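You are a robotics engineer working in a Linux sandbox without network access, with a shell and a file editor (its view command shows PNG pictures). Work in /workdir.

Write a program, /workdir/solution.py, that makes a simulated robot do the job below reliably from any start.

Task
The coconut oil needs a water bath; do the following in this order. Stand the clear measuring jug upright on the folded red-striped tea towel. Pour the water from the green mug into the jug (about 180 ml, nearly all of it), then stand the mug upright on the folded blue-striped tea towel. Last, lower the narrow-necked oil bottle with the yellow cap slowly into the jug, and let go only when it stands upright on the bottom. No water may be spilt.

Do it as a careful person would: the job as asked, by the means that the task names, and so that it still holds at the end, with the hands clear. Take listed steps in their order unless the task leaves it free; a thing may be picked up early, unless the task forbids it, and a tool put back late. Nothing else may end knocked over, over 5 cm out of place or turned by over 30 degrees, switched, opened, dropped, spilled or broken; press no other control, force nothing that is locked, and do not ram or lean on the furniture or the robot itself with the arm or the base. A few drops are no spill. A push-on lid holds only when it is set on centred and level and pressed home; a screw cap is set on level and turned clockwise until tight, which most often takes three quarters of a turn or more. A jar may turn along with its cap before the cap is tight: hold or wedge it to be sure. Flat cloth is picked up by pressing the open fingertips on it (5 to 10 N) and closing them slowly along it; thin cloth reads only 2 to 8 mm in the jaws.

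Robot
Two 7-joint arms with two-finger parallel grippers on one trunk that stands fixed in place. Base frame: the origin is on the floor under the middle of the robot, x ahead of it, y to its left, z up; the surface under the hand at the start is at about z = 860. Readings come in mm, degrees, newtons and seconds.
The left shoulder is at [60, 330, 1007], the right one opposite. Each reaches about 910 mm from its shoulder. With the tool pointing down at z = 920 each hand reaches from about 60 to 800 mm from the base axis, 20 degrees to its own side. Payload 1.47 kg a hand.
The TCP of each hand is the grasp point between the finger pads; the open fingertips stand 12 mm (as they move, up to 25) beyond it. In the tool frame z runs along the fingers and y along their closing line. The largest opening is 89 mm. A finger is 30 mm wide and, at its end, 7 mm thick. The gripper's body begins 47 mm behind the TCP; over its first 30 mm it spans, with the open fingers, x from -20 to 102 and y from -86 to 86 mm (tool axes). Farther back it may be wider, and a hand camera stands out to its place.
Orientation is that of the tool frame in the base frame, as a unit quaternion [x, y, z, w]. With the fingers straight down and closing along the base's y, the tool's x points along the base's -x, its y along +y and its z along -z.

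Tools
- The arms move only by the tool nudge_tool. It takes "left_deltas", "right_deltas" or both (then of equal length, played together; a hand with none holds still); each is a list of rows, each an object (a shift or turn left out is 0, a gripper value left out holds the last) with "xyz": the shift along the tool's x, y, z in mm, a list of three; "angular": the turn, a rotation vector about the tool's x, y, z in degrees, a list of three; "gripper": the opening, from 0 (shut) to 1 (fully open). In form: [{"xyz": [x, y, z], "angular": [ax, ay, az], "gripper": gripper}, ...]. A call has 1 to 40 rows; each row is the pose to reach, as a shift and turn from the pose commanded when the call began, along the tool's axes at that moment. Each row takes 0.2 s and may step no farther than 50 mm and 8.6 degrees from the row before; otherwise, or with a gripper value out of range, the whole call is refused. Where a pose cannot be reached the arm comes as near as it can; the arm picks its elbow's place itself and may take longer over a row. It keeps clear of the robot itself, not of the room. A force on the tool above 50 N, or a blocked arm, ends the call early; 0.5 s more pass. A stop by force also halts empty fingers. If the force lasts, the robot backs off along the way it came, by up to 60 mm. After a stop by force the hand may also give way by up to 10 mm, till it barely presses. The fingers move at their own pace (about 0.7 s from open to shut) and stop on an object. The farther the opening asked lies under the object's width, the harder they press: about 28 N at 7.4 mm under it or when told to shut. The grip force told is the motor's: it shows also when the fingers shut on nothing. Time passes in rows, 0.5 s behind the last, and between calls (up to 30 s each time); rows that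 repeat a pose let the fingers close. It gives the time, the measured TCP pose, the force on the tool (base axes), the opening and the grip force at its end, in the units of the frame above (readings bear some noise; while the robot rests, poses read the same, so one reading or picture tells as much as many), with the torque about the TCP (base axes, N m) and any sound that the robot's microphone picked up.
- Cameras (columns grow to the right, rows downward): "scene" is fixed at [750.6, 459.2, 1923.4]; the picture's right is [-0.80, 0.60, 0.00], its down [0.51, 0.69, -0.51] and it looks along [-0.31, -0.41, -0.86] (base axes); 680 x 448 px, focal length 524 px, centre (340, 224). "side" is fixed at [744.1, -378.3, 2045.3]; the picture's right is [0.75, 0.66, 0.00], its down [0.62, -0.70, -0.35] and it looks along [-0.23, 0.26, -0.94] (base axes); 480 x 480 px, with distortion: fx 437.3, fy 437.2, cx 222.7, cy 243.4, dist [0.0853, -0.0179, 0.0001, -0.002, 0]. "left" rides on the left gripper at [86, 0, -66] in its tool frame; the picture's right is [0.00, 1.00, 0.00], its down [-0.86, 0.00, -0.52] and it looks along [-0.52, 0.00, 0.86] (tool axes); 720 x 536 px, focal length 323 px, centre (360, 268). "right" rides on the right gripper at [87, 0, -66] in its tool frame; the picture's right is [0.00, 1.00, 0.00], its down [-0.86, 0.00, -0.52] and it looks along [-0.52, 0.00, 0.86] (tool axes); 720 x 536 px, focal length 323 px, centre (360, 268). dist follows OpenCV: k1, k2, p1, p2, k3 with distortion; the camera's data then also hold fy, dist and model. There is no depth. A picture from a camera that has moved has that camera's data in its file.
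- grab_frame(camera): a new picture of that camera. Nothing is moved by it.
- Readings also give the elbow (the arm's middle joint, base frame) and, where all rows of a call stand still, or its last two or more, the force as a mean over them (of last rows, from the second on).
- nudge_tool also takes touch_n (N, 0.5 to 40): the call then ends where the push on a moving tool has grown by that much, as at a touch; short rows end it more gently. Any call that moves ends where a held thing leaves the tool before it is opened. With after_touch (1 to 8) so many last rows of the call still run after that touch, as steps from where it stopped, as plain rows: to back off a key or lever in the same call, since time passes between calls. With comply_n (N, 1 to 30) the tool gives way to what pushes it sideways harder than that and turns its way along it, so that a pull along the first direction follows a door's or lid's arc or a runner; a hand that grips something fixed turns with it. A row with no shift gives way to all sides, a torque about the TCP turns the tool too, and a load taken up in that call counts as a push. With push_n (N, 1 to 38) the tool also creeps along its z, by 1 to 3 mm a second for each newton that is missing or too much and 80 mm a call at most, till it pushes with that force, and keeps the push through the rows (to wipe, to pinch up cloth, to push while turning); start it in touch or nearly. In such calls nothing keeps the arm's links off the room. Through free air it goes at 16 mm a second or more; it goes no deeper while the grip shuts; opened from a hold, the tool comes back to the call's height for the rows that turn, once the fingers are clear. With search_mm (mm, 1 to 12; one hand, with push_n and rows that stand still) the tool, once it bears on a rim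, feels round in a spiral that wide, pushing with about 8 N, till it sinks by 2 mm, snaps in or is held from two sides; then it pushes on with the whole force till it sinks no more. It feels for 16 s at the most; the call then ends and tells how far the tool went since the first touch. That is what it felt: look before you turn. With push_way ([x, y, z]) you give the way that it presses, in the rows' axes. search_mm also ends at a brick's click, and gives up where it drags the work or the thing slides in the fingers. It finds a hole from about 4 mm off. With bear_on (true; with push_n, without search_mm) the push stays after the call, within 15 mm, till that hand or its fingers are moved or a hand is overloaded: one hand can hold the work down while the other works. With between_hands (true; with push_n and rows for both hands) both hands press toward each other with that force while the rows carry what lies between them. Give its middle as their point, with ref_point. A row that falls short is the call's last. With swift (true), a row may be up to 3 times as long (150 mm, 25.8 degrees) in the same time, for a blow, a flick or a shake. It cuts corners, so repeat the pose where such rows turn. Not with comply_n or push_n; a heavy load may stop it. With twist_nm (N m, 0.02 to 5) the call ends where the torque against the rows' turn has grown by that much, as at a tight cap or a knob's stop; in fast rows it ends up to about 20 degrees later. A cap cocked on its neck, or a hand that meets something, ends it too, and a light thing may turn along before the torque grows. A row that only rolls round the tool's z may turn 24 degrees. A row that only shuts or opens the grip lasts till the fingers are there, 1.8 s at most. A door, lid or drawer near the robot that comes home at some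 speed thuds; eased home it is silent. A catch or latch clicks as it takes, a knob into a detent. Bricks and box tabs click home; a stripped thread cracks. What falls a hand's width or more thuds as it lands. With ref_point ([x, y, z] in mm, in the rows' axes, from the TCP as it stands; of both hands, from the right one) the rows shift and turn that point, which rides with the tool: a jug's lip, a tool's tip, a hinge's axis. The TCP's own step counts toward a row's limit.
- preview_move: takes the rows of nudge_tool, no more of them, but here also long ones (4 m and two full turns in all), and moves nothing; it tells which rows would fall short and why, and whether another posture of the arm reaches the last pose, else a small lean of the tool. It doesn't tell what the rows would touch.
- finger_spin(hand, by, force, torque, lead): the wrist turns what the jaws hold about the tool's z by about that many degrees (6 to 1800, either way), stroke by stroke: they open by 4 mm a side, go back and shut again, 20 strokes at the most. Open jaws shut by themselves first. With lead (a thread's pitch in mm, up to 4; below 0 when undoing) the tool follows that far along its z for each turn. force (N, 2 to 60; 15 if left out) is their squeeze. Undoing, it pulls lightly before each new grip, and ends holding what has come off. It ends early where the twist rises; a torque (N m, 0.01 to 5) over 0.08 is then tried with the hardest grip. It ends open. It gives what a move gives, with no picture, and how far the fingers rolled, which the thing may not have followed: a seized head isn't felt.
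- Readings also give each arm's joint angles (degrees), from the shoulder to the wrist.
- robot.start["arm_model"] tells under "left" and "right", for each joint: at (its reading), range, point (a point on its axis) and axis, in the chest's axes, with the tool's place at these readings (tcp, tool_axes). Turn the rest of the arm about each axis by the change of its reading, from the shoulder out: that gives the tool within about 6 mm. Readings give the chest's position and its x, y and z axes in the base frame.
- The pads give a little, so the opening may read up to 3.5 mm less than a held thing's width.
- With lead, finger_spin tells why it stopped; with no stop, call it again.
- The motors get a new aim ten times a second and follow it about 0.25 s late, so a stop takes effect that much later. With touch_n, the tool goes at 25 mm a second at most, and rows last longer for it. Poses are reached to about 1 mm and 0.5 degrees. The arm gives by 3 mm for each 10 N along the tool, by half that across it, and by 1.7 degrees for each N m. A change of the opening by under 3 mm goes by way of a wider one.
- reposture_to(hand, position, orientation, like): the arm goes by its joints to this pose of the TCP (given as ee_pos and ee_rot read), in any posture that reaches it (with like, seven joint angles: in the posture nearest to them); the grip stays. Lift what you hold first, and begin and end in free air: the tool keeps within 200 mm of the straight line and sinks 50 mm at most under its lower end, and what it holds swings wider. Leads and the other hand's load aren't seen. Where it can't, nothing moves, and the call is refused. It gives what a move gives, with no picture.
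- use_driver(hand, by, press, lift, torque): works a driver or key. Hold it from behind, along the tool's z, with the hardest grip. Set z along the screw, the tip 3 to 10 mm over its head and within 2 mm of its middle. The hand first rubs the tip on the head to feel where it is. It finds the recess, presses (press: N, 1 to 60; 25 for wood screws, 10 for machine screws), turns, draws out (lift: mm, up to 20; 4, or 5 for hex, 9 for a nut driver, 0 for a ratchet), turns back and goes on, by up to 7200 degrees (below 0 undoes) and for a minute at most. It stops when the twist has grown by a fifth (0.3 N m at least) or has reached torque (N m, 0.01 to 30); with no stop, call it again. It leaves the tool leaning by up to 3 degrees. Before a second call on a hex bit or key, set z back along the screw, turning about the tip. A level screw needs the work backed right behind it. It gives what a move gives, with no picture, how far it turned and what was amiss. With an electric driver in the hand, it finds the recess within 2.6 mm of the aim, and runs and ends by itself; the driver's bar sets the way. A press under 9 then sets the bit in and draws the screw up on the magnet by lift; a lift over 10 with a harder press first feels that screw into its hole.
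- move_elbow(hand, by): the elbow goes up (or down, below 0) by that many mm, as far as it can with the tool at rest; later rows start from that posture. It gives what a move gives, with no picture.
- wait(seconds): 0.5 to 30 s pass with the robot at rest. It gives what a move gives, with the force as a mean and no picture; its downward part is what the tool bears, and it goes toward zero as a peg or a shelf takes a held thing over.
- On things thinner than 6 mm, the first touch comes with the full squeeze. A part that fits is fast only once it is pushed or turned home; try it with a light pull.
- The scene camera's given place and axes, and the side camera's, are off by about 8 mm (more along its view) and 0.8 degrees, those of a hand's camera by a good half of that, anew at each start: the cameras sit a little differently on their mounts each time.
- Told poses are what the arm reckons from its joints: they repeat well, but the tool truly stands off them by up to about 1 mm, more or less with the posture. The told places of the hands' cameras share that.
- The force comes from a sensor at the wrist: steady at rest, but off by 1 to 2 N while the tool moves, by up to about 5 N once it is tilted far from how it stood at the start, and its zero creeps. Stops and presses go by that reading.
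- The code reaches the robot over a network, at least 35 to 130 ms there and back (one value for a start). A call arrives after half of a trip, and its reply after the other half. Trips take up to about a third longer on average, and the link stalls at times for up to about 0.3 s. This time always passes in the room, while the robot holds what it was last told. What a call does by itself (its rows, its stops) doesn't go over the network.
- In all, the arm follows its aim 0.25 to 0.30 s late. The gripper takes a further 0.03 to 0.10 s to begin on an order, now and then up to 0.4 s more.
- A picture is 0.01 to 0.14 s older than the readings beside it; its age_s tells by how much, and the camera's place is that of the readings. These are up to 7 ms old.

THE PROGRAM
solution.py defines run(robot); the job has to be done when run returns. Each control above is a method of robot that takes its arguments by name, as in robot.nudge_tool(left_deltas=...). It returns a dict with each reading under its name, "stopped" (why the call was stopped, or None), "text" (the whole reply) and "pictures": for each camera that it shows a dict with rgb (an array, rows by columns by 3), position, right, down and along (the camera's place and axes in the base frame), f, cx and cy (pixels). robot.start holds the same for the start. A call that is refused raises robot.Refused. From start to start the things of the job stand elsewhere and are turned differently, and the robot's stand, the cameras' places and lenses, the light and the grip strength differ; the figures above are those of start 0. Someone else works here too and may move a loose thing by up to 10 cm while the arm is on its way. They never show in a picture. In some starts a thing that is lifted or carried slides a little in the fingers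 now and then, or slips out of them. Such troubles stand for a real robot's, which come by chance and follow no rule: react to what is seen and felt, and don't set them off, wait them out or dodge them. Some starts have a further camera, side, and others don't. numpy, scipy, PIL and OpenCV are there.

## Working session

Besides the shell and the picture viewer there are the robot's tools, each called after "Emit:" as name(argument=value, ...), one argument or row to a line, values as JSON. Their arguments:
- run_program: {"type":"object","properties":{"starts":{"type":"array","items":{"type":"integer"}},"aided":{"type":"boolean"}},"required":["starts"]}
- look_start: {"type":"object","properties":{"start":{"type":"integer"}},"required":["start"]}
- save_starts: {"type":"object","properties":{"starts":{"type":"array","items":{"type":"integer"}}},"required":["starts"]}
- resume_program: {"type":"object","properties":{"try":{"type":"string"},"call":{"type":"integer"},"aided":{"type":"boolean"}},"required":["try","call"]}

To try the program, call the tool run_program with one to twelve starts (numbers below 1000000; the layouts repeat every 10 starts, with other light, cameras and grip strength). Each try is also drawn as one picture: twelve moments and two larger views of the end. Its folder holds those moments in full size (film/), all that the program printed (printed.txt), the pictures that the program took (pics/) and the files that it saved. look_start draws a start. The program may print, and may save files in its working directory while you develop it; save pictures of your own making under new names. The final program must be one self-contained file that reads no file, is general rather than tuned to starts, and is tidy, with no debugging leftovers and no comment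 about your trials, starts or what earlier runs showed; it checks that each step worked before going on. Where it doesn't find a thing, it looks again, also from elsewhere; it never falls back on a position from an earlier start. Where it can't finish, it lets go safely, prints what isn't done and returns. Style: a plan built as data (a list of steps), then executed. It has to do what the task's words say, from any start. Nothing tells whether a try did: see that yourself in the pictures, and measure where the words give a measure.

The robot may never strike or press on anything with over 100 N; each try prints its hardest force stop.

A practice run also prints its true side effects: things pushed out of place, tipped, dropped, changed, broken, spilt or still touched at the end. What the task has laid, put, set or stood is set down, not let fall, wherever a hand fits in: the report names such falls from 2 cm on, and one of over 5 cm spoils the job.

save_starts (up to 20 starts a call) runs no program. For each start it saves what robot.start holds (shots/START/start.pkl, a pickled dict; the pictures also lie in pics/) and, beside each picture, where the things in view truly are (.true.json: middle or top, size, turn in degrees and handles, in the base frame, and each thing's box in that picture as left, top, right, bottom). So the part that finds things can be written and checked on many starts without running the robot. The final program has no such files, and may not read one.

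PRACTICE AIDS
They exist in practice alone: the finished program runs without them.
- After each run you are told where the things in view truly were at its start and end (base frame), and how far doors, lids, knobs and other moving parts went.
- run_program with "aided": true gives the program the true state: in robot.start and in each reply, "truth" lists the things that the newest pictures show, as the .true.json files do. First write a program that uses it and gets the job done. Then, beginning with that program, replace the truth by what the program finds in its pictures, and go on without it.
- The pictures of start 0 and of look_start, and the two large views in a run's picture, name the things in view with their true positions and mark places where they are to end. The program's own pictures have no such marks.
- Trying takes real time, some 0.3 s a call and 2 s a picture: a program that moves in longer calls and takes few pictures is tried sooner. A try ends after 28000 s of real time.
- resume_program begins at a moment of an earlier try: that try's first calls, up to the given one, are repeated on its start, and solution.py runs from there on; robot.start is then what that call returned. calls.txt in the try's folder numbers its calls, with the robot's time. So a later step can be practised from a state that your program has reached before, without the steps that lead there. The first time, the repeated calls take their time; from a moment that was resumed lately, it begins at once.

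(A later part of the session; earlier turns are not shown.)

```bash
cd /workdir; cat parts/40_hand.py parts/50_plan.py
```

```text
# ---------------------------------------------------------------- moving a hand

class Hand:
    """One arm with its gripper and camera. Both hands share the newest readings."""

    def __init__(self, robot, side, readings):
        self.robot, self.side, self.readings = robot, side, readings
        self.chain = Chain(robot.start, side)
        self.outward = np.sign(self.chain.shoulder[1])
        self.mount = np.zeros(6)

    def read(self, name):
        return np.array(self.readings[f"{self.side}_{name}"], float)

    @property
    def pose(self):
        return pose(self.read("ee_pos"), Rotation.from_quat(self.read("ee_rot")).as_matrix())

    @property
    def joints(self):
        return np.radians(self.read("joint angles"))

    @property
    def width(self):
        return float(self.read("width"))

    def send(self, control, **arguments):
        """Calls a control of the robot and tells why it stopped early, if it did."""
        reply = control(**arguments)
        self.readings.update(reply)
        return reply["stopped"]

    def play(self, poses, **options):
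        back = np.linalg.inv(self.pose)
        rows = [{"xyz": (back @ each)[:3, 3].tolist(),
                 "angular": Rotation.from_matrix((back @ each)[:3, :3]).as_rotvec(degrees=True).tolist()}
                for each in poses]
        return self.send(self.robot.nudge_tool, **{f"{self.side}_deltas": rows}, **options)

    def move(self, *waypoints, pace=FREE, **options):
        """Goes through the poses, starting and ending gently; pace is in mm and degrees a second."""
        path = [self.pose, *waypoints]
        lengths = [max(np.divide(gap(a, b), pace)) + 1e-6 for a, b in zip(path, path[1:])]
        marks = np.concatenate([[0.0], np.cumsum(lengths)])
        calls = int(np.ceil(marks[-1] / (32 * ROW_TIME)))
        rows = int(np.ceil(marks[-1] / calls / ROW_TIME))
        speeds = np.concatenate([[0.33, 0.67], np.ones(max(rows - 2, 0)), [0.67, 0.33, 0.0]])
        for call in range(calls):
            times = marks[-1] * (call + np.cumsum(speeds) / speeds.sum()) / calls
            legs = np.clip(np.searchsorted(marks, times) - 1, 0, len(lengths) - 1)
            stopped = self.play([between(path[i], path[i + 1], (t - marks[i]) / lengths[i])
                                 for i, t in zip(legs, times)], **options)
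            if stopped:
                return stopped
        return None

    def open_to(self, width):
        return self.send(self.robot.nudge_tool, **{f"{self.side}_deltas": [{"gripper": min(width / FULL_WIDTH, 1.0)}]})

    def force(self, seconds=0.6):
        self.send(self.robot.wait, seconds=seconds)
        return self.read("mean force")

    def go(self, *waypoints, pace=FREE):
        """A move through free air, which has to arrive."""
        if any(max(gap(self.pose, each)) > 1.0 for each in waypoints):
            stopped = self.move(*waypoints, pace=pace)
            if stopped or max(gap(self.pose, waypoints[-1])) > 10.0:
                raise Mishap(f"the {self.side} hand did not arrive: {stopped or 'out of reach'}")

    def reaches(self, goals, margin):
        """Which of the poses near by the arm can take, with so many degrees left to its joints' stops."""
        q, miss = self.chain.solve(np.tile(self.joints, (len(goals), 1)), goals, 20)
        return (miss < 1.0) & (self.chain.margin(q) > margin)

    def rise(self, height, pace=FREE):
        """Goes up to that height, if it is lower, and draws in toward the shoulder where its reach ends."""
        if self.pose[2, 3] < height - 10:
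            inward = unit((self.chain.shoulder - self.pose[:3, 3]) * (1, 1, 0))
            goals = shifted(at_height(self.pose, height), inward * np.arange(0.0, 150.0, 25.0)[:, None])
            self.move(goals[self.reaches(goals, 12.0).argmax()], pace=pace)

    def reposture(self, goal, joints):
        """Goes to a pose near by, in that posture if the arm will."""
        try:
            self.send(self.robot.reposture_to, hand=self.side, position=goal[:3, 3].tolist(),
                      orientation=Rotation.from_matrix(goal[:3, :3]).as_quat().tolist(),
                      like=np.degrees(joints).tolist())
            self.force()
        except self.robot.Refused:
            log('REFUSED', goal, np.degrees(joints))
            self.go(goal)

    def travel(self, goal, joints):
        """Goes to the pose by the straight way through the joints' space, and ends in that posture.

        Rows lead only the tool; wherever the elbow would stray from that way, the arm is set right by its joints.
        """
        postures = np.array(self.chain.swing(self.joints, joints))
        q, ahead = self.joints[None], []
        for tool, posture in zip([*self.chain.forward(postures[:-1])[0], goal], postures):
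            q, _ = self.chain.solve(q, tool[None], 3)
            if np.degrees(np.abs(q - posture).max()) > 35.0 or self.chain.margin(q)[0] < 6.0:
                self.go(*ahead)
                self.reposture(tool, posture)
                q, ahead = self.joints[None], []
            else:
                ahead.append(tool)
        self.go(*ahead)
        if np.degrees(np.abs(self.joints - joints).max()) > 8.0:
            self.reposture(goal, joints)


# ---------------------------------------------------------------- planning

class Clutter:
    """Whatever else stands on the counter, as the distance to it from any point."""
    CELL = 10.0
    CORNER = np.array([100.0, -1000.0, COUNTER])
    CELLS = (100, 200, 75)

    def __init__(self, points):
        self.points = points
        cells = np.round((points - self.CORNER) / self.CELL).astype(int)
        cells = cells[((cells >= (0, 0, 4)) & (cells < self.CELLS)).all(1)]
        hits = np.zeros(self.CELLS, int)
        np.add.at(hits, tuple(cells.T), 1)
        solid = np.flip(np.logical_or.accumulate(np.flip(hits >= 4, 2), 2), 2)
        patches, _ = ndimage.label(solid[..., 0], np.ones((3, 3)))
        solid &= (np.bincount(patches.ravel())[patches] >= 15)[..., None]
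        self.field = (self.CELL * ndimage.distance_transform_edt(~solid)).astype(np.float32)

    def without(self, things):
        apart = [post_distance(self.points, [post]) > 18 for thing in things for post in posts_of(thing)]
        return Clutter(self.points[np.all(apart, axis=0)])

    def distance(self, points):
        cells = np.moveaxis((points - self.CORNER) / self.CELL, -1, 0)
        return ndimage.map_coordinates(self.field, cells, order=1, mode="nearest")


def posts_of(thing):
    """Upright cylinders (x, y, radius, bottom, top) round a thing and its handle."""
    shape, frame = thing.shape, thing.now
    posts = [(*frame[:2, 3], shape.radius, frame[2, 3], frame[2, 3] + shape.height)]
    if shape.handle:
        line = placed(frame, shape.handle_line)
        posts.append((*line[:, :2].mean(0), 22.0, frame[2, 3], line[:, 2].max() + 6))
    return posts


def post_distance(points, posts):
    x, y, radius, bottom, top = np.array(posts).T
    beside = np.hypot(points[..., :1] - x, points[..., 1:2] - y) - radius
    beyond = np.maximum(bottom - points[..., 2:], points[..., 2:] - top)
    return (np.hypot(beside.clip(0), beyond.clip(0)) + np.maximum(beside, beyond).clip(None, 0)).min(-1)


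class Rehearsal:
    """Plays an arm's moves in thought, many at once, and prices them; what cannot be done costs infinity."""

    def __init__(self, chain, width, clutter, posts):
        self.chain, self.hand, self.clutter, self.posts = chain, hand_balls(width), clutter, posts

    def room(self, balls):
        points = balls[..., :3]
        return np.minimum(self.clutter.distance(points), post_distance(points, self.posts)) - balls[..., 3]

    def price(self, q, load=None):
        """Prices of the joints' stops and of the room left round the links, the hand and the load."""
        tool, points, _ = self.chain.forward(q)
        parts = [(self.chain.margin(q), 6.0, 35.0)]
        for balls, least, ample in ((link_balls(points), 15.0, 90.0), (moved_balls(tool, self.hand), 4.0, 45.0)):
            over_counter = np.where(balls[..., 0] > 200, balls[..., 2] - balls[..., 3] - COUNTER, np.inf)
            parts.append((np.minimum(self.room(balls), over_counter).min(1), least, ample))
        parts.append((self.room(moved_balls(tool, load)).min(1) if load is not None else np.full(len(q), np.inf),
                      -8.0, 45.0))
        return np.column_stack([np.where(left < least, np.inf, 6 * ((ample - left).clip(0) / (ample - least)) ** 2)
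                                for left, least, ample in parts])

    def swing(self, q, goals):
        """The price of going from one posture to each of the goals by the joints."""
        return np.max([self.price(each) for each in self.chain.swing(q, goals)], axis=0).sum(1)

    def follow(self, q, cost, stops, loads=None):
        """Follows the stops (routes by stops of tool poses); gives the last postures and the grown costs."""
        q, cost, worst = q.copy(), cost.copy(), np.zeros((len(q), 4))
        start = self.chain.forward(q)[0]
        for end in np.swapaxes(stops, 0, 1):
            live = np.isfinite(cost + worst.sum(1))
            if not live.any():
                break
            distance, angle = gap(start[live], end[live])
            steps = int(np.ceil(max(distance.max() / 40, angle.max() / 12, 1e-3)))
            for share in np.linspace(0.0, 1.0, steps + 1)[1:]:
                after, miss = self.chain.solve(q[live], between(start[live], end[live], share), 3)
                swung = np.degrees(np.abs(after - q[live]).max(1))
                strain = swung / np.maximum(distance / 4 + angle, 10.0) * steps
                price = self.price(after, None if loads is None else loads[live])
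                price[:, 0] += np.where((miss > 1.0) | (strain > 4.0), np.inf, (strain - 1.8).clip(0) ** 2)
                cost[live] += 0.004 * swung + 0.03 * price.sum(1)
                q[live], worst[live] = after, np.maximum(worst[live], price)
            start = end
        return q, cost + worst.sum(1)


def grasps_for(shape):
    """Tool poses in the thing's own frame, and how much less each is liked than the best."""
    if shape is JUG:
        # A pinch along the flared wall, away from the handle and the spout.
        flare = np.degrees(np.arctan((shape.rim[0] - shape.foot[0]) / shape.height))
        return [(pose(56.0 * heading(at) + 122.0 * UP,
                      turn(heading(at + 90.0), flare) @ pointing(at + way, pitch, True)), (90.0 - pitch) / 10)
                for at, way, pitch in product((-135, -112, -90, -67, -45, 45, 67, 90, 112, 135), (-90, 90), (90, 70))]
    if shape is MUG:
        # As deep as the gripper's body lets the rim come, with the handle clear of both fingers,
        # and in directions where the pads lie flat on the wall.
        depth = {pitch: min((41 - shape.radius * np.cos(np.radians(pitch))) / np.sin(np.radians(pitch)), 36.0)
                 for pitch in (55.0, 65.0, 75.0, 90.0)}
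        return [(pose(UP * (shape.height - depth[pitch]), pointing(azimuth, pitch)), abs(np.sin(np.radians(azimuth))))
                for azimuth, pitch in product((-30, 0, 30, 150, 180, 210), depth)]
    # The fingertips end at the cap's lower edge, above the bottle's shoulder.
    lowest = {pitch: fingertip(shape.jaws) * np.sin(np.radians(pitch)) + 15 * np.cos(np.radians(pitch))
              for pitch in (35.0, 50.0, 65.0, 90.0)}
    return [(pose(UP * (shape.foot[1] - 5 + lowest[pitch]), pointing(azimuth, pitch, True)), (90.0 - pitch) / 60)
            for azimuth, pitch in product(range(0, 360, 15), lowest)]


@dataclass
class Routes:
    """Ways to carry a thing: its frames on the way and at the end, each routes by stops."""
    way: np.ndarray
    ending: np.ndarray
    cost: np.ndarray
    choice: list


def routes_to(start, endings, costs, choices, rise):
    """Low routes from the start to above the first frame of each ending, coming in rise mm over that."""
    parts = []
    for lift, detour in ((0, 0), (0, -45), (0, 45), (0, -100), (0, 100), (30, 0), (140, 0)):
        goals = endings[:, 0]
        low = max(start[2, 3], CARRY_LEVEL + lift)
        over = at_height(goals, np.maximum(goals[:, 2, 3] + rise, low))
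        span = (start[:3, 3] - goals[:, :3, 3]) * (1, 1, 0)
        aside = detour * np.cross(UP, unit(span))
        beside = shifted(over, unit(span + 2 * aside) * np.linalg.norm(span, axis=1, keepdims=True).clip(0, 160))
        first = np.broadcast_to(upright(at_height(start, low)), goals.shape)
        last = at_height(beside, low)
        middle = shifted(between(first, last, 0.5), aside)
        parts.append((np.stack([first, middle, last, beside, over], 1), costs + lift / 25 + abs(detour) / 100))
    ways, prices = zip(*parts)
    return Routes(np.concatenate(ways), np.concatenate([endings] * len(parts)), np.concatenate(prices),
                  choices * len(parts))


def standing_routes(start, spots, costs, rise, turns=range(-135, 181, 45)):
    """Routes that end with the thing upright on one of the spots, turned any way, and the hand rising from it."""
    choices = list(product(range(len(spots)), turns))
    endings = np.array([pose([spots[spot], spots[spot] + 160 * UP], turn(UP, bearing(start[:3, 0]) + by))
                        for spot, by in choices])
    return routes_to(start, endings, np.array([costs[spot] + abs(by) / 180 for spot, by in choices]), choices, rise)


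def pouring_frames(jug, lip, way, clearance, tilts):
    """Frames of the mug as it tips over its lip (a direction in its own frame) into the jug, toward way."""
    edge = pose(-MUG.rim[0] * heading(lip) - UP * MUG.height)
    frames = []
    for tilt in tilts:
        slope = np.radians(np.clip(tilt, 1e-3, 90.0))
        above = np.interp(tilt, (70, 105), (POUR_CLEARANCE, clearance)) \
            + min(MUG.height * np.cos(slope), POUR_INSIDE / np.tan(slope))
        place = jug[:3, 3] + UP * (JUG.height + above) - heading(way) * (JUG.rim[0] - POUR_INSIDE)
        frames.append(pose(place, turn(heading(way + 90.0), tilt) @ turn(UP, way - lip)) @ edge)
    return np.array(frames)


def pouring_routes(start, in_hand, jug):
    """Routes that end by tipping the mug away from the hand, over a lip clear of its handle and the fingers."""
    away = bearing(np.cross(in_hand[1, :3], UP))
    lips = sorted((side for side in (0.0, -20.0, 20.0, -40.0, 40.0) if abs(wrapped(away + side)) > 64), key=abs)[:1]
    choices = [(away + side, way, clearance) for side, way, clearance in product(lips, range(0, 360, 20), (26.0, 40.0))]
    if not choices:
        return None
    endings = np.array([pouring_frames(jug, *choice, DRY_TILTS + WET_TILTS) for choice in choices])
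    costs = np.array([abs(lip - away) / 30 + clearance / 10 for lip, _, clearance in choices])
    return routes_to(start, endings, costs, choices, 4.0)


def price_routes(rehearsal, shape, options):
    """Prices each (posture, cost so far, in_hand, routes); gives the best price, option and route."""
    index = [(number, route) for number, option in enumerate(options) for route in range(len(option[3].cost))]
    q, cost, in_hand = (np.array([options[number][part] for number, _ in index]) for part in range(3))
    way, ending, extra = (np.concatenate([getattr(option[3], part) for option in options])
                          for part in ("way", "ending", "cost"))
    to_tool = np.linalg.inv(in_hand)[:, None]
    q, cost = rehearsal.follow(q, cost + extra, way @ to_tool, moved_balls(in_hand, shape.balls))
    _, cost = rehearsal.follow(q, cost, ending @ to_tool)
    return cost.min(), *index[cost.argmin()]
```

```bash
cd /workdir; cat parts/60_job.py
```

```text
# ---------------------------------------------------------------- the robot at the counter

class Job:
    """What the robot knows of the counter, and the skills that the steps are made of."""

    def __init__(self, robot):
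        self.robot = robot
        readings = dict(robot.start)
        self.hands = [Hand(robot, side, readings) for side in ("left", "right")]
        self.things, self.towels, self.clutter = {}, {}, None
        self.nearest = None   # the least x at which something was seen lying on the counter
        self.shunned = []     # places that have proved unfit for putting a thing aside
        self.pours = []       # the mug's loss of weight at each pour, in ml
        self.steepest = 0.0   # the mug's greatest tilt over the jug
        self.surveys, self.searches, self.looked_over = 0, 0, False

    def other(self, hand):
        return self.hands[self.hands[0] is hand]

    def held(self):
        return [thing for thing in self.things.values() if thing.holder]

    def free_hands(self):
        """The hands that hold nothing; the one that reaches farthest across comes first."""
        free = [hand for hand in self.hands if all(thing.holder is not hand for thing in self.held())]
        return sorted(free, key=lambda hand: hand.outward * hand.pose[1, 3])

    # ------------------------------------------------------------ seeing

    def view(self, hand):
        picture = self.robot.grab_frame(camera=hand.side)["pictures"][hand.side]
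        other = self.other(hand)
        balls = np.vstack([link_balls(other.chain.forward(other.joints[None])[1])[0] * (1, 1, 1, 0.85),
                           moved_balls(other.pose, hand_balls(other.width))])
        return View(picture, hand.mount, [placed(hand.pose, part) for part in finger_boxes(hand.width)], balls)

    def views(self):
        return [self.view(hand) for hand in self.hands]

    def masked(self, views, sought=None):
        """The views, less what other things hide of the sought one, or of the counter."""
        def hides(thing, view):
            if sought is None or thing is sought:
                return sought is None
            ranges = [np.linalg.norm((each.now[:3, 3] - view.origin)[:2]) for each in (thing, sought)]
            return bool(thing.holder) or ranges[0] < ranges[1] - 50

        return [view.behind([placed(thing.now, thing.shape.hull) for thing in self.things.values()
                             if hides(thing, view)]) for view in views]

    def level_at(self, frame):
        on_towel = any(np.abs(placed(np.linalg.inv(towel), frame[None, :3, 3])[0, :2]).max() < TOWEL_SIDE / 2
                       for towel in self.towels.values())
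        return COUNTER + TOWEL_THICKNESS * on_towel

    def spot(self, shape, views, area, level):
        """The best match for the shape standing in the area, on a towel or not, and its score."""
        frame, score = find_standing(views, shape, area, level)
        if abs(self.level_at(frame) - level) > 10:
            frame, score = find_standing(views, shape, area_around(frame, 40), self.level_at(frame))
        log('spot', shape.name, frame, score)
        return frame, score

    def update(self, thing, frame, views):
        """Takes the thing's new place, and tells how far that is from where it was."""
        before = thing.frame
        thing.seen_at(frame, views)
        distance, angle = gap(before, thing.frame)
        if distance > 20:
            self.clutter = self.clutter.without([thing])
        return distance + angle / 2

    def locate(self, thing, views, reach=135.0):
        """Finds the thing anew near its place, and tells how far it has moved."""
        views = self.masked(views, thing)
        frame, score = self.spot(thing.shape, views, area_around(thing.frame, reach), thing.frame[2, 3])
        if score < (0.3 if gap(frame, thing.frame)[0] < 15 else 0.47):
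            thing.seen = False
            raise Mishap(f"the {thing.shape.name} is not seen standing")
        return self.update(thing, frame, views)

    def glance(self, views):
        """Notes whatever the views plainly show at a new place."""
        for thing in self.things.values():
            if not thing.holder:
                seen = self.masked(views, thing)
                frame, score = self.spot(thing.shape, seen, area_around(thing.frame, 135), thing.frame[2, 3])
                if score > 0.55 and gap(frame, thing.frame)[0] > 15:
                    self.update(thing, frame, seen)
        for colour, before in self.towels.items():
            frame, score = find_towel(self.masked(views), colour, area_around(before, 120))
            log('towel', colour, frame, score)
            if score > 0.62 and gap(before, frame)[0] > 20:
                self.towels[colour] = frame

    def locate_towel(self, colour, views):
        """Tells whether the towel has been moved; if it seems so, it is measured anew from several places."""
        before = self.towels[colour]
        frame, score = find_towel(self.masked(views), colour, area_around(before, 120))
        log('towel', colour, frame, score)
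        if score > 0.2 and gap(before, frame)[0] < (16 if score > 0.5 else 24):
            return False
        for thing in self.held():
            self.carry(thing, at_height(thing.now, COUNTER + 170))
        views = self.look_round(before) + [self.view(thing.holder) for thing in self.held()]
        frame, score = find_towel(self.masked(views), colour, area_around(before, 200))
        log('towel', colour, frame, score)
        if score < 0.25:
            raise Mishap(f"the {colour} towel is not seen")
        self.towels[colour] = frame
        return gap(before, frame)[0] > 12

    def look_round(self, target):
        """Views of the target by each hand that is free, from other places each time."""
        views = []
        self.searches += 1
        for hand, ahead in product(self.free_hands(), np.array([410.0, 270.0]) + 30 * (self.searches % 3)):
            self.watch(hand, target, *(thing.now for thing in self.held()), ahead=ahead)
            views.append(self.view(hand))
        return views

    def check_grip(self, thing):
        """Measures how the thing sits in the fingers, and tells whether it has slid too far since they shut."""
        hand, shape = thing.holder, thing.shape
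        if shape is JUG:   # its holder's camera looks along its wall, and would not show a slide
            frame, score = find_slid(self.view(self.other(hand)), shape, hand.pose @ thing.gripped)
        else:
            frame, score = find_held(self.view(hand), shape, hand.pose @ thing.gripped, hand.pose)
        thing.seen = score > shape.trust
        if thing.seen:
            thing.in_hand = np.linalg.inv(hand.pose) @ frame
        log('grip', thing, score, gap(np.linalg.inv(thing.gripped), np.linalg.inv(thing.in_hand)))
        return gap(np.linalg.inv(thing.gripped), np.linalg.inv(thing.in_hand))[0] > shape.play

    # ------------------------------------------------------------ moving

    def rehearsal(self, hand, width, *but):
        other = self.other(hand)
        balls = np.vstack([link_balls(other.chain.forward(other.joints[None])[1])[0, 3::2],
                           moved_balls(other.pose, np.array([(0, 0, -30, 75), (20, 0, -110, 85.0)]))])
        posts = [(x, y, radius, z - radius, z + radius) for x, y, z, radius in balls] + [STAND]
        posts += [post for thing in self.things.values() if thing.shape not in but and thing.holder is not hand
                  for post in posts_of(thing)]
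        return Rehearsal(hand.chain, width, self.clutter, posts)

    def watch(self, hand, target, *clear_of, ahead=340.0):
        """Takes the empty hand up, to its own side of the frames given, and turns its camera on the target."""
        least = np.clip(max([hand.outward * frame[1, 3] + 340 for frame in clear_of], default=0), 300, 560)
        choices = product(np.arange(least, 561, 130), range(-90, 91, 15), (10.0, 25.0, 40.0, 55.0, 70.0))
        goals = np.array([pose((ahead, hand.outward * side, 1280.0), pointing(azimuth, pitch, True))
                          for side, azimuth, pitch in choices])
        sight = unit(placed(np.linalg.inv(goals), target[None, :3, 3] + 70 * UP)[:, 0] - CAMERA_PLACE)
        slant = np.degrees(np.arccos(-(goals[:, 2, :3] * sight).sum(1)))
        q, miss = hand.chain.postures(goals)
        askew = np.degrees(np.arccos(sight @ BEST_SIGHT)) + np.abs(slant - 35)
        cost = askew / 10 + 0.5 * np.abs(q[:, ::2]).sum(1) + miss
        likeliest = np.argsort(cost)[:80]
        goals, q, cost = goals[likeliest], q[likeliest], cost[likeliest]
        for lift in (0.0, 70.0, 140.0):
            hand.rise(HOVER + lift)
            price = cost + self.rehearsal(hand, FULL_WIDTH).swing(hand.joints, q)
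            if np.isfinite(price.min()):
                return hand.travel(goals[price.argmin()], q[price.argmin()])
        raise Mishap(f"the {hand.side} hand has no free way up")

    def plan_grasp(self, hand, thing, routes_for):
        """The grasp (in the thing's frame) and the posture over it from which the carry goes best."""
        grasps, cost = map(np.array, zip(*grasps_for(thing.shape)))
        tools = thing.frame @ grasps
        hovers = at_height(tools, np.maximum(tools[:, 2, 3] + 70, HOVER))
        high, miss = hand.chain.postures(hovers)
        cost = np.where(miss < 1.0, cost, np.inf) + self.rehearsal(hand, thing.shape.opening).swing(hand.joints, high)
        low, cost = self.rehearsal(hand, thing.shape.opening, thing.shape).follow(high, cost, tools[:, None])
        usable = [(number, routes_for(thing.frame, np.linalg.inv(grasps[number])))
                  for number in np.argsort(cost) if np.isfinite(cost[number])]
        usable = [each for each in usable if each[1] is not None][:16]
        if not usable:
            return None
        options = [(low[number], cost[number], np.linalg.inv(grasps[number]), routes) for number, routes in usable]
        price, option, _ = price_routes(self.rehearsal(hand, thing.shape.jaws, thing.shape), thing.shape, options)
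        best = usable[option][0]
        log('grasp', hand.side, thing.shape.name, len(usable), price, tools[best], usable[option][1].choice[_])
        return (grasps[best], hovers[best], high[best]) if np.isfinite(price) else None

    def choose_grasp(self, thing, target, routes_for):
        """A hand and its planned grasp for the routes to the target, or failing that for moving the thing aside."""
        middle = between(thing.frame, target, 0.3)[:3, 3]
        hands = sorted(self.hands, key=lambda each: np.linalg.norm(each.chain.shoulder - middle))
        for direct, hand in product((True, False), hands):
            self.watch(self.other(hand), target, target, thing.frame)
            self.watch(hand, thing.frame)
            views = self.views()
            self.locate(thing, views)
            self.glance(views)
            for each in [routes_for] if direct else self.routes_aside(hand, hands, 3)[:16:4]:
                if plan := self.plan_grasp(hand, thing, each):
                    self.shunned += [] if direct else [thing.frame[:3, 3]]
                    return hand, *plan
        raise Mishap(f"no hand has a way to carry the {thing.shape.name}")

    def can_hold_at(self, thing, frames):
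        """At which of the frames near by the thing's holder reaches it and has room."""
        hand, tools = thing.holder, frames @ np.linalg.inv(thing.in_hand)
        rehearsal = self.rehearsal(hand, hand.width)
        return hand.reaches(tools, 2.0) & (rehearsal.room(moved_balls(tools, rehearsal.hand)).min(1) > 0.0)

    def plan_carry(self, thing, routes_for):
        """The best route for the held thing as (way, ending, choice), or None."""
        hand, routes = thing.holder, routes_for(thing.now, thing.in_hand)
        if routes is None:
            return None
        price, _, best = price_routes(self.rehearsal(hand, hand.width), thing.shape,
                                      [(hand.joints, 0.0, thing.in_hand, routes)])
        log('carry', price, routes.choice[best], routes.way[best][0][2, 3])
        return (routes.way[best], routes.ending[best], routes.choice[best]) if np.isfinite(price) else None

    # ------------------------------------------------------------ handling

    def pick(self, thing, target, routes_for):
        """Takes the thing in a grasp that suits the routes to the target, lifts it and sees that it has come along."""
        for other in self.held():
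            self.put_aside(other, other.holder)
        self.looked_over = False
        hand, grasp, hover, posture = self.choose_grasp(thing, target, routes_for)
        hand.open_to(thing.shape.opening)
        hand.travel(hover, posture)
        above = thing.shape.height - grasp[2, 3] + 40
        for height in [above] * int(hover[2, 3] - thing.frame[2, 3] - grasp[2, 3] > above + 20) + [0.0]:
            if self.locate(thing, [self.view(hand)]) > 20:
                raise Mishap(f"the {thing.shape.name} has been moved")
            hand.go(at_height(thing.frame @ grasp, hand.pose[2, 3]), pace=GENTLE)
            if height:
                hand.go(shifted(thing.frame @ grasp, UP * height), pace=CARRY)
        if hand.move(thing.frame @ grasp, pace=GENTLE, touch_n=4.0):
            raise Mishap(f"the fingers met something on their way to the {thing.shape.name}")
        hand.open_to(0.0)
        log('closed', hand.width, hand.read('grip_force'), hand.read('wrist_force'), hand.read('ft_torque'))
        if abs(hand.width - thing.shape.jaws) > min(6.0, 0.6 * thing.shape.jaws):
            raise Mishap(f"the fingers did not shut on the {thing.shape.name}")
        thing.holder = hand
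        thing.in_hand = thing.gripped = np.linalg.inv(grasp)
        self.carry(thing, at_height(thing.now, CARRY_LEVEL), pace=GENTLE)
        if self.check_grip(thing):
            self.set_down(thing, thing.frame)
            raise Mishap(f"the {thing.shape.name} slid in the fingers")

    def carry(self, thing, *frames, pace=CARRY, **options):
        """Moves the held thing through the frames; tells whether a touch ended the move."""
        hand = thing.holder
        stopped = hand.move(*(frame @ np.linalg.inv(thing.in_hand) for frame in frames), pace=pace, **options)
        if stopped:
            hand.force()
        log('carried', bool(stopped), hand.width, thing, 'J', np.degrees(hand.joints).round())
        if hand.width < 0.45 * thing.shape.jaws:
            thing.left_at(self.level_at(thing.now))
            raise Mishap(f"the {thing.shape.name} slipped out of the fingers")
        if stopped and "touch_n" not in options:
            raise Mishap(f"a move with the {thing.shape.name} was stopped: {stopped}")
        return bool(stopped)

    def set_down(self, thing, goal, leeway=25.0):
        """Lowers the thing slowly till it stands at the goal, lets go and lifts the hand away."""
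        hand, top = thing.holder, thing.now[2, 3]
        self.carry(thing, at_height(goal, top), pace=GENTLE, touch_n=8.0)
        hanging = hand.force()[2]
        if not self.carry(thing, at_height(goal, min(top, goal[2, 3] + 10)), pace=GENTLE, touch_n=4.0):
            hanging = hand.force()[2]
            self.carry(thing, shifted(goal, -10 * UP), pace=CREEP, touch_n=3.0)
        for _ in range(5):
            if borne := hand.force()[2] > hanging + 1.2:
                break
            self.carry(thing, shifted(thing.now, -1.2 * UP), pace=CREEP)
        self.check_grip(thing)
        log('down', thing.now[2, 3] - goal[2, 3], borne)
        if not borne or thing.now[2, 3] > goal[2, 3] + leeway:
            self.shunned.append(goal[:3, 3])
            self.carry(thing, at_height(thing.now, max(top, thing.now[2, 3] + 20)), pace=GENTLE)
            raise Mishap(f"the {thing.shape.name} did not touch down where it should")
        thing.left_at(goal[2, 3])
        hand.open_to(thing.shape.opening)
        hand.move(shifted(hand.pose, 65 * UP), pace=GENTLE)
        hand.rise(HOVER)

    def routes_aside(self, hand, hands, count):
        """Makers of routes by which the hand takes a thing to bare counter, count places at a time.

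        The places that are handiest for the hands come first.
        """
        spots = grid(((self.nearest, 640.0), (-490.0, 491.0)), 35.0).reshape(-1, 2)
        spots = np.column_stack([spots, np.full(len(spots), COUNTER)])
        room = self.rehearsal(hand, hand.width).room(np.column_stack([spots + 30 * UP, np.zeros(len(spots))]))
        for towel in self.towels.values():
            room = np.minimum(room, np.abs(placed(np.linalg.inv(towel), spots)[:, :2]).max(1) - TOWEL_SIDE / 2 + 25)
        for place in self.shunned:
            room = np.minimum(room, np.linalg.norm(spots - place, axis=1))
        reach = np.max([np.linalg.norm(spots - each.chain.shoulder, axis=1) for each in hands], axis=0)
        cost = np.where(room > 85, ((reach - 450).clip(0) / 90) ** 2 - room.clip(0, 150) / 30, np.inf)
        order = np.argsort(cost)[:np.isfinite(cost).sum()]
        return [lambda start, _, best=order[first:first + count]: standing_routes(start, spots[best], cost[best], 30.0)
                for first in range(0, len(order), count)]

    def put_aside(self, thing, *hands):
        """Stands the held thing on bare counter, if possible where the hands reach it."""
        for routes_for in self.routes_aside(thing.holder, hands, 12):
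            if route := self.plan_carry(thing, routes_for):
                break
        else:
            raise Mishap(f"there is no free place for the {thing.shape.name}")
        self.carry(thing, *route[0])
        self.check_grip(thing)
        self.set_down(thing, route[1][0])

    def recover(self):
        """After a mishap: empty hands open and go straight up."""
        for hand in self.free_hands():
            if hand.pose[2, 3] < HOVER + 30:
                hand.open_to(min(max(hand.width + 10, JUG.opening), FULL_WIDTH))
                hand.move(shifted(hand.pose, 60 * UP), pace=GENTLE)
                hand.rise(HOVER, pace=CARRY)

    def let_go(self):
        """Stands whatever is held on the counter, or else on what is below it, and lifts the hands."""
        for thing in self.held():
            with suppress(Mishap, self.robot.Refused):
                self.put_aside(thing, thing.holder)
        for thing in self.held():
            with suppress(Mishap, self.robot.Refused):
                self.set_down(thing, upright(at_height(thing.now, self.level_at(thing.now))), leeway=np.inf)
        self.recover()
```

```bash
cd /workdir; cat parts/70_steps.py; cat dev/hooks.py dev/resume.py dev/swingtest.py; ls exp runs; cat /tmp/sub.py; cat exp/sum.sh
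```

```text
# ---------------------------------------------------------------- the steps

def scan(job, hand, shift):
    """Calibrates the hand's camera on a round of pictures; gives some of them, and points on what they show."""
    rest, groups = hand.pose, []
    for group in SURVEY:
        groups.append([])
        for place, azimuth, pitch in group:
            hand.go(pose((place + shift) * (1, hand.outward, 1), pointing(hand.outward * azimuth, pitch, True)))
            groups[-1].append(job.view(hand))
    hand.go(rest)
    hand.mount, matches = calibrate(sum(groups, []))
    log('mount', hand.mount, matches)
    if matches < 150:
        raise Mishap(f"the {hand.side} camera could not be calibrated")
    return [group[0] for group in groups], [surface_points(*group) for group in groups if len(group) == 3]


def survey(job):
    """Calibrates both hand cameras, finds the things and maps the clutter round them."""
    for hand in job.hands:
        goal = pose((400.0, hand.outward * 380, 1290.0), pointing(0.0, 60.0, True))
        hand.travel(goal, hand.chain.postures(goal[None])[0][0])
    job.surveys += 1
    scans = [scan(job, hand, SURVEY_SHIFTS[(job.surveys - 1) % len(SURVEY_SHIFTS)]) for hand in job.hands]
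    overview, points = (sum(part, []) for part in zip(*scans))
    for colour in ("red", "blue"):
        job.towels[colour], score = find_towel(overview, colour, WORK_AREA)
        log('towel', colour, job.towels[colour], score)
        if score < 0.4:
            raise Mishap(f"the {colour} towel was not found")
    for shape in (JUG, MUG, BOTTLE):
        frame, score = job.spot(shape, overview, WORK_AREA, COUNTER)
        if score < 0.47:
            raise Mishap(f"the {shape.name} was not found")
        job.things[shape] = Thing(shape, frame)
        job.things[shape].seen_at(frame, overview)
    job.nearest = min(frame[0, 3] for frame in [*job.towels.values(), *(thing.frame for thing in job.things.values())])
    job.clutter = Clutter(np.vstack(points)).without(job.things.values())
    log('points', job.clutter.points)


def has_surveyed(job):
    return job.clutter is not None


def search(job):
    """Looks from elsewhere for whatever has not been seen since it was let go or missed."""
    for thing in job.things.values():
        if not (thing.seen or thing.holder):
            try:
                job.locate(thing, job.look_round(thing.frame), reach=250.0)
            except Mishap:
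                for held in job.held():
                    job.put_aside(held, held.holder)
                raise


def knows_places(job):
    return all(thing.seen or thing.holder for thing in job.things.values())


def stand_on_towel(job, shape, colour):
    thing = job.things[shape]

    def routes_for(start, _):
        return standing_routes(start, [job.towels[colour][:3, 3]], [0.0], 30.0)

    if thing.holder and (job.check_grip(thing) or job.plan_carry(thing, routes_for) is None):
        job.put_aside(thing, *job.hands)
    if not thing.holder:
        job.pick(thing, job.towels[colour], routes_for)
    job.glance(job.views())
    route = job.plan_carry(thing, routes_for)
    if route is None:
        raise Mishap(f"there is no way to the {colour} towel")
    job.carry(thing, *route[0])
    job.check_grip(thing)
    if job.locate_towel(colour, job.views()):
        raise Mishap(f"the {colour} towel has been moved")
    job.set_down(thing, pose(job.towels[colour][:3, 3], route[1][0][:3, :3]))
    job.locate(thing, job.views())


def stands_on_towel(job, shape, colour):
    thing = job.things[shape]
    return not thing.holder and gap(thing.frame, job.towels[colour])[0] < 30


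def bring_over(job, thing, vessel, routes_for):
    """Takes the thing to above the vessel, and gives the route that it came by."""
    if not thing.holder:
        job.pick(thing, vessel.frame, routes_for)
    views = job.views()
    job.glance(views)
    if job.locate(vessel, views) < 20:
        route = job.plan_carry(thing, routes_for)
        if route is None:
            job.put_aside(thing, *job.hands)
            raise Mishap(f"there is no way for the {thing.shape.name} to the {vessel.shape.name}")
        job.carry(thing, *route[0][:-1])
        if job.check_grip(thing):
            job.put_aside(thing, thing.holder)
            raise Mishap(f"the {thing.shape.name} slid in the fingers")
        job.carry(thing, *route[0][-2:])
        if job.locate(vessel, job.views()) < 20:
            return route
    raise Mishap(f"the {vessel.shape.name} has been moved")


def pour(job, source, vessel):
    """Tips the mug about its lip, and weighs it before and after."""
    mug, jug = job.things[source], job.things[vessel]
    way, _, choice = bring_over(job, mug, jug, lambda start, in_hand: pouring_routes(start, in_hand, jug.frame))
    hand = mug.holder

    def tipped(*tilts, higher=0.0):
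        return shifted(pouring_frames(jug.frame, *choice, tilts), UP * higher)

    if job.check_grip(mug):
        job.put_aside(mug, hand)
        raise Mishap("the mug slid in the fingers")
    job.carry(mug, *tipped(0.0), pace=GENTLE)
    weighing, full = hand.pose, hand.force(2.0)
    job.carry(mug, *tipped(*DRY_TILTS))
    job.check_grip(mug)
    if job.locate(jug, [job.view(job.other(hand))]) > 20:
        raise Mishap("the jug has been moved")
    job.carry(mug, *tipped(DRY_TILTS[-1]), pace=GENTLE)
    job.carry(mug, *tipped(*WET_TILTS), pace=POURING, swift=True)
    hand.force()
    job.check_grip(mug)
    further = np.vstack([tipped(tilt, higher=higher) for tilt, higher in product((106, 103, 100), (8, 20, 32))])
    for _ in range(3):   # its weight may have swung it back between the pads
        if lean(mug.now) < 99.0 and (usable := job.can_hold_at(mug, further)).any():
            job.carry(mug, further[usable.argmax()], pace=POURING, swift=True)
            job.check_grip(mug)
    hand.force(2.0)
    job.steepest = max(job.steepest, mug.seen * lean(mug.now))
    job.carry(mug, *tipped(*(DRY_TILTS + WET_TILTS)[-2:0:-1], higher=15.0), shifted(weighing, 25 * UP) @ mug.in_hand)
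    job.pours.append((hand.force(2.0) - full)[2] / 0.00981)
    log('poured', job.pours, job.steepest)
    job.check_grip(mug)
    job.carry(mug, *shifted(way[:2:-1], 10 * UP), way[2])


def has_poured(job, *_):
    """The mug was seen tipped well past level; it lost the water's weight, or was tipped a second time."""
    return job.steepest > 96.0 and (sum(job.pours) > 0.7 * WATER_ML or len(job.pours) > 1)


def lower_into(job, shape, vessel):
    bottle, jug = job.things[shape], job.things[vessel]

    def routes_for(start, _):
        return standing_routes(start, [jug.frame[:3, 3] + UP * JUG_FLOOR], [0.0], JUG.height + 30, range(-90, 91, 30))

    _, ending, _ = bring_over(job, bottle, jug, routes_for)
    job.check_grip(bottle)
    job.set_down(bottle, pose(jug.frame[:3, 3] + UP * JUG_FLOOR, ending[0][:3, :3]))
    job.locate(bottle, job.views())


def stands_in(job, shape, vessel):
    bottle, jug = job.things[shape], job.things[vessel]
    return not bottle.holder and gap(bottle.frame, jug.frame)[0] < 25


def look_over(job):
    """Takes the hands clear and looks whether everything still stands where it was put."""
    frames = np.array([thing.frame for thing in job.things.values()])
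    for hand in job.free_hands():
        job.watch(hand, frames[(hand.outward * frames[:, 1, 3]).argmax()])
    views = job.views()
    for thing in job.things.values():
        job.locate(thing, views)
    job.looked_over = True


def has_looked_over(job):
    return job.looked_over


@dataclass(frozen=True)
class Step:
    words: str
    do: callable
    holds: callable
    on: tuple = ()


PLAN = [
    Step("find the things", survey, has_surveyed),
    Step("look for what is missing", search, knows_places),
    Step("stand the jug on the red towel", stand_on_towel, stands_on_towel, (JUG, "red")),
    Step("pour the mug's water into the jug", pour, has_poured, (MUG, JUG)),
    Step("stand the mug on the blue towel", stand_on_towel, stands_on_towel, (MUG, "blue")),
    Step("lower the bottle into the jug", lower_into, stands_in, (BOTTLE, JUG)),
    Step("take the hands clear and look it all over", look_over, has_looked_over),
]


def run(robot):
    """Works on the first step of the plan that does not hold, until all of them do."""
    job, tries = Job(robot), Counter()
    while step := next((step for step in PLAN if not step.holds(job, *step.on)), None):
        tries[step] += 1
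        if tries[step] > 8:
            job.let_go()
            print("Not done: " + "; ".join(left.words for left in PLAN[PLAN.index(step):]))
            return
        try:
            log('STEP', step.words)
            step.do(job, *step.on)
        except (Mishap, robot.Refused) as trouble:
            print(f"{step.words}: {trouble}")
            job.recover()
    print("All is done.")


# ---------------------------------------------------------------- DEV ONLY
import pickle as _pk, time as _time, traceback as _tb
_print, _LOG = print, open('log.txt', 'w')
def _w(*a): _print(*a, file=_LOG, flush=True)
def print(*a): _print(*a); _w('>>>', *a)
np.set_printoptions(precision=1, suppress=True, linewidth=170)
_D = dict(views=[], truth={}, t=0.0, calls=0, job=None, t0=_time.time())
def _truth(T):
    o = {}
    for x in T or []:
        n = x['name']
        if n == 'folded tea towel': n = 'red' if x['centre'][1] < 150 else 'blue'
        n = {'measuring jug': 'jug', 'oil bottle': 'bottle', 'jug': None}.get(n, n)
        if n in ('jug', 'mug', 'bottle', 'red', 'blue'):
            off = {'jug': 15, 'mug': 19}.get(n, 0)
            o[n] = (np.r_[x['centre'][:2], x['foot_top_z'][0]] - off * heading(x['yaw']), x['yaw'], x['tilt'], np.array(x['centre']))
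    return o
def _f(a):
    if isinstance(a, Thing):
        c = placed(a.now, np.array([[{'jug': 15, 'mug': 19}.get(a.shape.name, 0), 0, {'jug': 72.5, 'mug': 47.5, 'bottle': 100.5}[a.shape.name]]]))[0]
        t = _D['truth'].get(a.shape.name)
        tilt = np.degrees(np.arccos(np.clip(a.now[2, 2], -1, 1)))
        return f"{a.shape.name} foot {a.now[:3, 3].round()} tilt {tilt:.0f}" + (f" | true-est {t[3] - c} tilt {t[2]}" if t else '')
    if isinstance(a, np.ndarray) and a.shape == (4, 4):
        if a[2, 2] > 0.99: return f"{a[:3, 3]} yaw {bearing(a[:3, 0]):.0f}"
        return f"{a[:3, 3]} az {bearing(np.cross(a[:3,1],UP)):.0f} pitch {np.degrees(np.arcsin(np.clip(-a[2, 2], -1, 1))):.0f}"
    return f"{a:.2f}" if isinstance(a, float) else str(a)
def log(tag, *a):
    if tag == 'points': _D['points'] = a[0].astype('f4'); return
    if tag == 'snap':
        if _D['truth']: a[0].views()
        return
    extra = ''
    if tag in ('spot', 'handle', 'towel') and a[0] in _D['truth']:
        t = _D['truth'][a[0]]; extra = f"ERR {a[1][:3, 3] - t[0]}" + (f" yaw {wrapped(bearing(a[1][:3, 0]) - t[1]):.0f}" if tag == 'handle' else '') + (f" TILT {t[2]}" if t[2] else '')
    _w(f"[{_D['t']:.0f}s #{_D['calls']} v{len(_D['views'])}]", tag, *map(_f, a), extra)
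class _Spy:
    def __init__(s, r): s.r = r; s.start = r.start; s.Refused = r.Refused
    def __getattr__(s, n):
        def f(**k):
            out = getattr(s.r, n)(**k); _D['calls'] += 1
            if out.get('truth'):
                new = _truth(out['truth'])
                for name, t in new.items():
                    old = _D['truth'].get(name); held = any(x.holder and x.shape.name == name for x in _D['job'].things.values())
                    if old is not None and not held and np.linalg.norm(old[0] - t[0]) > 4: _w(f"   TRUTH #{_D['calls']} {name} {old[0]} -> {t[0]} yaw {old[1]} -> {t[1]} tilt {t[2]}")
                _D['truth'].update(new)
            _D['t'] = out.get('time_s', _D['t'])
            for key in out:
                if not key.startswith(('left_', 'right_', 'chest', 'time_s', 'text', 'stopped', 'pictures', 'truth', 'taken', 'left joints', 'right joints')): _w(f"   NOTE #{_D['calls']}", key, out[key])
            if out['stopped']: _w(f"   STOP #{_D['calls']}", out['stopped'].replace("the force on the tool changed by as much as was asked; the commanded pose now lies on the row's line, as far along as the tool got", 'touch'))
            return out
        return f
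_view, _init, _run = Job.view, Job.__init__, run
def _v(job, hand):
    v = _view(job, hand)
    _D['views'].append(dict(picture={**v.picture, 'rgb': None}, call=_D['calls'], side=hand.side, boxes=list(v.boxes), balls=v.balls, T=hand.pose, width=hand.width, truth=dict(_D['truth']), t=_D['t'],
        things={s.name: (x.now, x.holder.side if x.holder else None) for s, x in job.things.items()}, towels=dict(job.towels), gripped={s.name: x.gripped for s, x in job.things.items()}))
    return v
def _i(job, robot): _init(job, robot); _D['job'] = job
Job.view, Job.__init__ = _v, _i
def run(robot):
    _D["truth"].update(_truth(robot.start.get("truth")))
    try: _run(_Spy(robot))
    except Exception: print(_tb.format_exc())
    _pk.dump(dict(views=_D['views'], points=_D.get('points'), mount={h.side: h.mount for h in _D['job'].hands}, start={k: v for k, v in robot.start.items() if k != 'pictures'}), open('dev.pkl', 'wb'))
    print('real', round(_time.time() - _D['t0']), 'cpu', round(_time.process_time()), 'MB', __import__('resource').getrusage(0).ru_maxrss // 1024)

def _restore(robot, name, view, poured=0.0):
    D = _pk.load(open(f'/workdir/runs/{name}/dev.pkl', 'rb')); m = D['views'][view]
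    robot.start = {**D['start'], **robot.start}
    _D['truth'] = {**m['truth'], **_truth(robot.start.get('truth'))}
    def init(job, robot):
        _init(job, robot); _D['job'] = job
        H = {h.side: h for h in job.hands}
        for s in H: H[s].mount = D['mount'][s]
        job.towels = dict(m['towels']); job.pours = [poured] * (poured > 0); job.clutter = Clutter(D['points']); job.nearest = 424.0; _D['points'] = D['points']
        for sh in (JUG, MUG, BOTTLE):
            F, h = m['things'][sh.name]; t = m['truth'][sh.name]
            job.things[sh] = x = Thing(sh, pose(F[:3, 3], turn(UP, t[1])), H.get(h), m['gripped'][sh.name], m['gripped'][sh.name], not h)
            x.evidence = handle_belief(x.frame, 3.0)
    Job.__init__ = init

_hooked = run
def _test(robot):
    job = Job(robot); mug = job.things[MUG]
    global grasps_for
    real = grasps_for
    def here(start, _): return standing_routes(start, [start[:3, 3]], [0.0], 30.0, turns=[0])
    job.pick(mug, mug.frame, here); hand = mug.holder
    spot = np.array(SPOT)
    # stand it so that the handle points to the arm
    for az, pitch, deeper in TESTS:
        try:
            if mug.holder:
                want = AZ - az
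                r = job.plan_carry(mug, lambda s, _: standing_routes(s, [spot], [0.0], 30.0, turns=[wrapped(want - bearing(s[:3, 0]))]))
                if r is None: print('no route'); r = job.plan_carry(mug, lambda s, _: standing_routes(s, [spot], [0.0], 30.0))
                job.carry(mug, *r[0]); job.check_grip(mug); job.set_down(mug, r[1][0])
            d = min((41 - 39.5 * np.cos(np.radians(pitch))) / np.sin(np.radians(pitch)), 36.0) + deeper
            job.locate(mug, [job.view(hand)])
            g = pose(UP * (95 - d), pointing(float(az), float(pitch)))
            hand.go(at_height(mug.frame @ g, hand.pose[2, 3])); hand.go(shifted(mug.frame @ g, 60 * UP))
            job.locate(mug, [job.view(hand)])
            hand.go(shifted(mug.frame @ g, 60 * UP), pace=GENTLE); hand.go(mug.frame @ g, pace=GENTLE); hand.open_to(0.0)
            w = hand.width; mug.holder = hand; mug.in_hand = mug.gripped = np.linalg.inv(g)
            job.carry(mug, at_height(mug.now, COUNTER + 70), pace=GENTLE)
            T0 = hand.pose; a = bearing(np.cross(T0[:3, 1], UP))
            def tl(t): return pose(T0[:3, 3], turn(heading(a + 90.0), t) @ T0[:3, :3])
            out = []
            hand.move(tl(15.), tl(30.), tl(45.), pace=CARRY); out.append(_D['truth']['mug'][2]); tq = hand.read('ft_torque')
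            hand.force(4.0); job.view(hand); out.append(_D['truth']['mug'][2])
            hand.move(T0, pace=CARRY); job.check_grip(mug); out.append(_D['truth']['mug'][2])
            print('TEST', az, pitch, deeper, 'width', w, 'tilt at 45, after wait, back', out, tq, 'est', round(lean(mug.now)))
        except Mishap as e:
            print('mishap', e); job.recover()
def run(robot):
    global _run
    _restore(robot, RUN, VIEW); _run = _test
    _hooked(robot)
RUN, VIEW, SPOT, AZ = '019_start35', 29, (455., -345., 860.), 100.0
TESTS = [(180, 55, 0), (165, 55, 0), (180, 65, 0), (165, 65, 0), (180, 45, 0), (180, 55, 3), (150, 55, 0), (180, 90, 0), (172, 55, 0)]
exp:
cast.py
e1.py
e2.py
e3.py
e4.py
grips.py
h1.py
h10.py
h11.py
h12.py
h13.py
h14.py
h15.py
h2.py
h3.py
h4.py
h5.py
h6.py
h7.py
h8.py
h9.py
held_data.py
kdbg.py
kinsim.py
kpitch.py
ktrace.py
kview.py
mem.py
pud2.py
pud3.py
puddle.py
sum.sh
sw.py
tickets
tw.py
variants.txt

runs:
002_start0
003_start2
004_start1
004_start2
004_start4
005_start1
005_start2
006_start2
007_start2
008_start1
008_start2
009_start1
009_start2
010_start2
011_start2
012_start2
013_start0
013_start1
013_start3
013_start4
013_start5
013_start6
014_start103
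014_start113
014_start123
014_start23
014_start3
014_start33
014_start43
014_start53
014_start63
014_start73
014_start83
014_start93
015_start10
015_start11
015_start12
015_start13
015_start14
015_start15
015_start16
015_start17
015_start18
015_start19
016_start10
017_start10
018_start10
018_start12
018_start13
018_start14
018_start21
018_start25
018_start26
018_start27
018_start28
018_start29
019_start30
019_start31
019_start32
019_start33
019_start34
019_start35
019_start36
019_start37
019_start38
019_start39
020_start35
021_start10
021_start21
021_start25
021_start27
021_start28
021_start35
021_start36
021_start38
021_start39
021_start83
def sub(path, old, new):
    path='/workdir/parts/'+path if not path.startswith('/') else path
    s=open(path).read(); assert s.count(old)==1,(path,old,s.count(old)); open(path,'w').write(s.replace(old,new))
#!/bin/bash
# events of a batch
for d in /workdir/runs/$1_*; do echo "== $(basename $d)"; grep " grip \|TRUTH\|>>>\|poured\|NOTE\|REFUSED\|STOP\|Error\|File" $d/log.txt | grep -v "touch$" | sed 's/np.float64//g; s/ \+/ /g; s/foot //; s/true-est/te/' | python3 -c "
import sys,re
last=0
for l in sys.stdin:
    if ' grip ' in l:
        m=re.search(r'\(\(([\d.e-]+)\), \(([\d.e-]+)\)\)',l); d,a=float(m[1]),float(m[2])
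        t=re.search(r'te \[(.*?)\]',l); te=[abs(float(x)) for x in t[1].split()] if t else [0]
        if d-last>5.5 or max(te)>6: print(l[:m.start()],round(d,1),round(a,1))
        last=d
    elif 'All is done' not in l: print(l[:135].rstrip())
"; done
```

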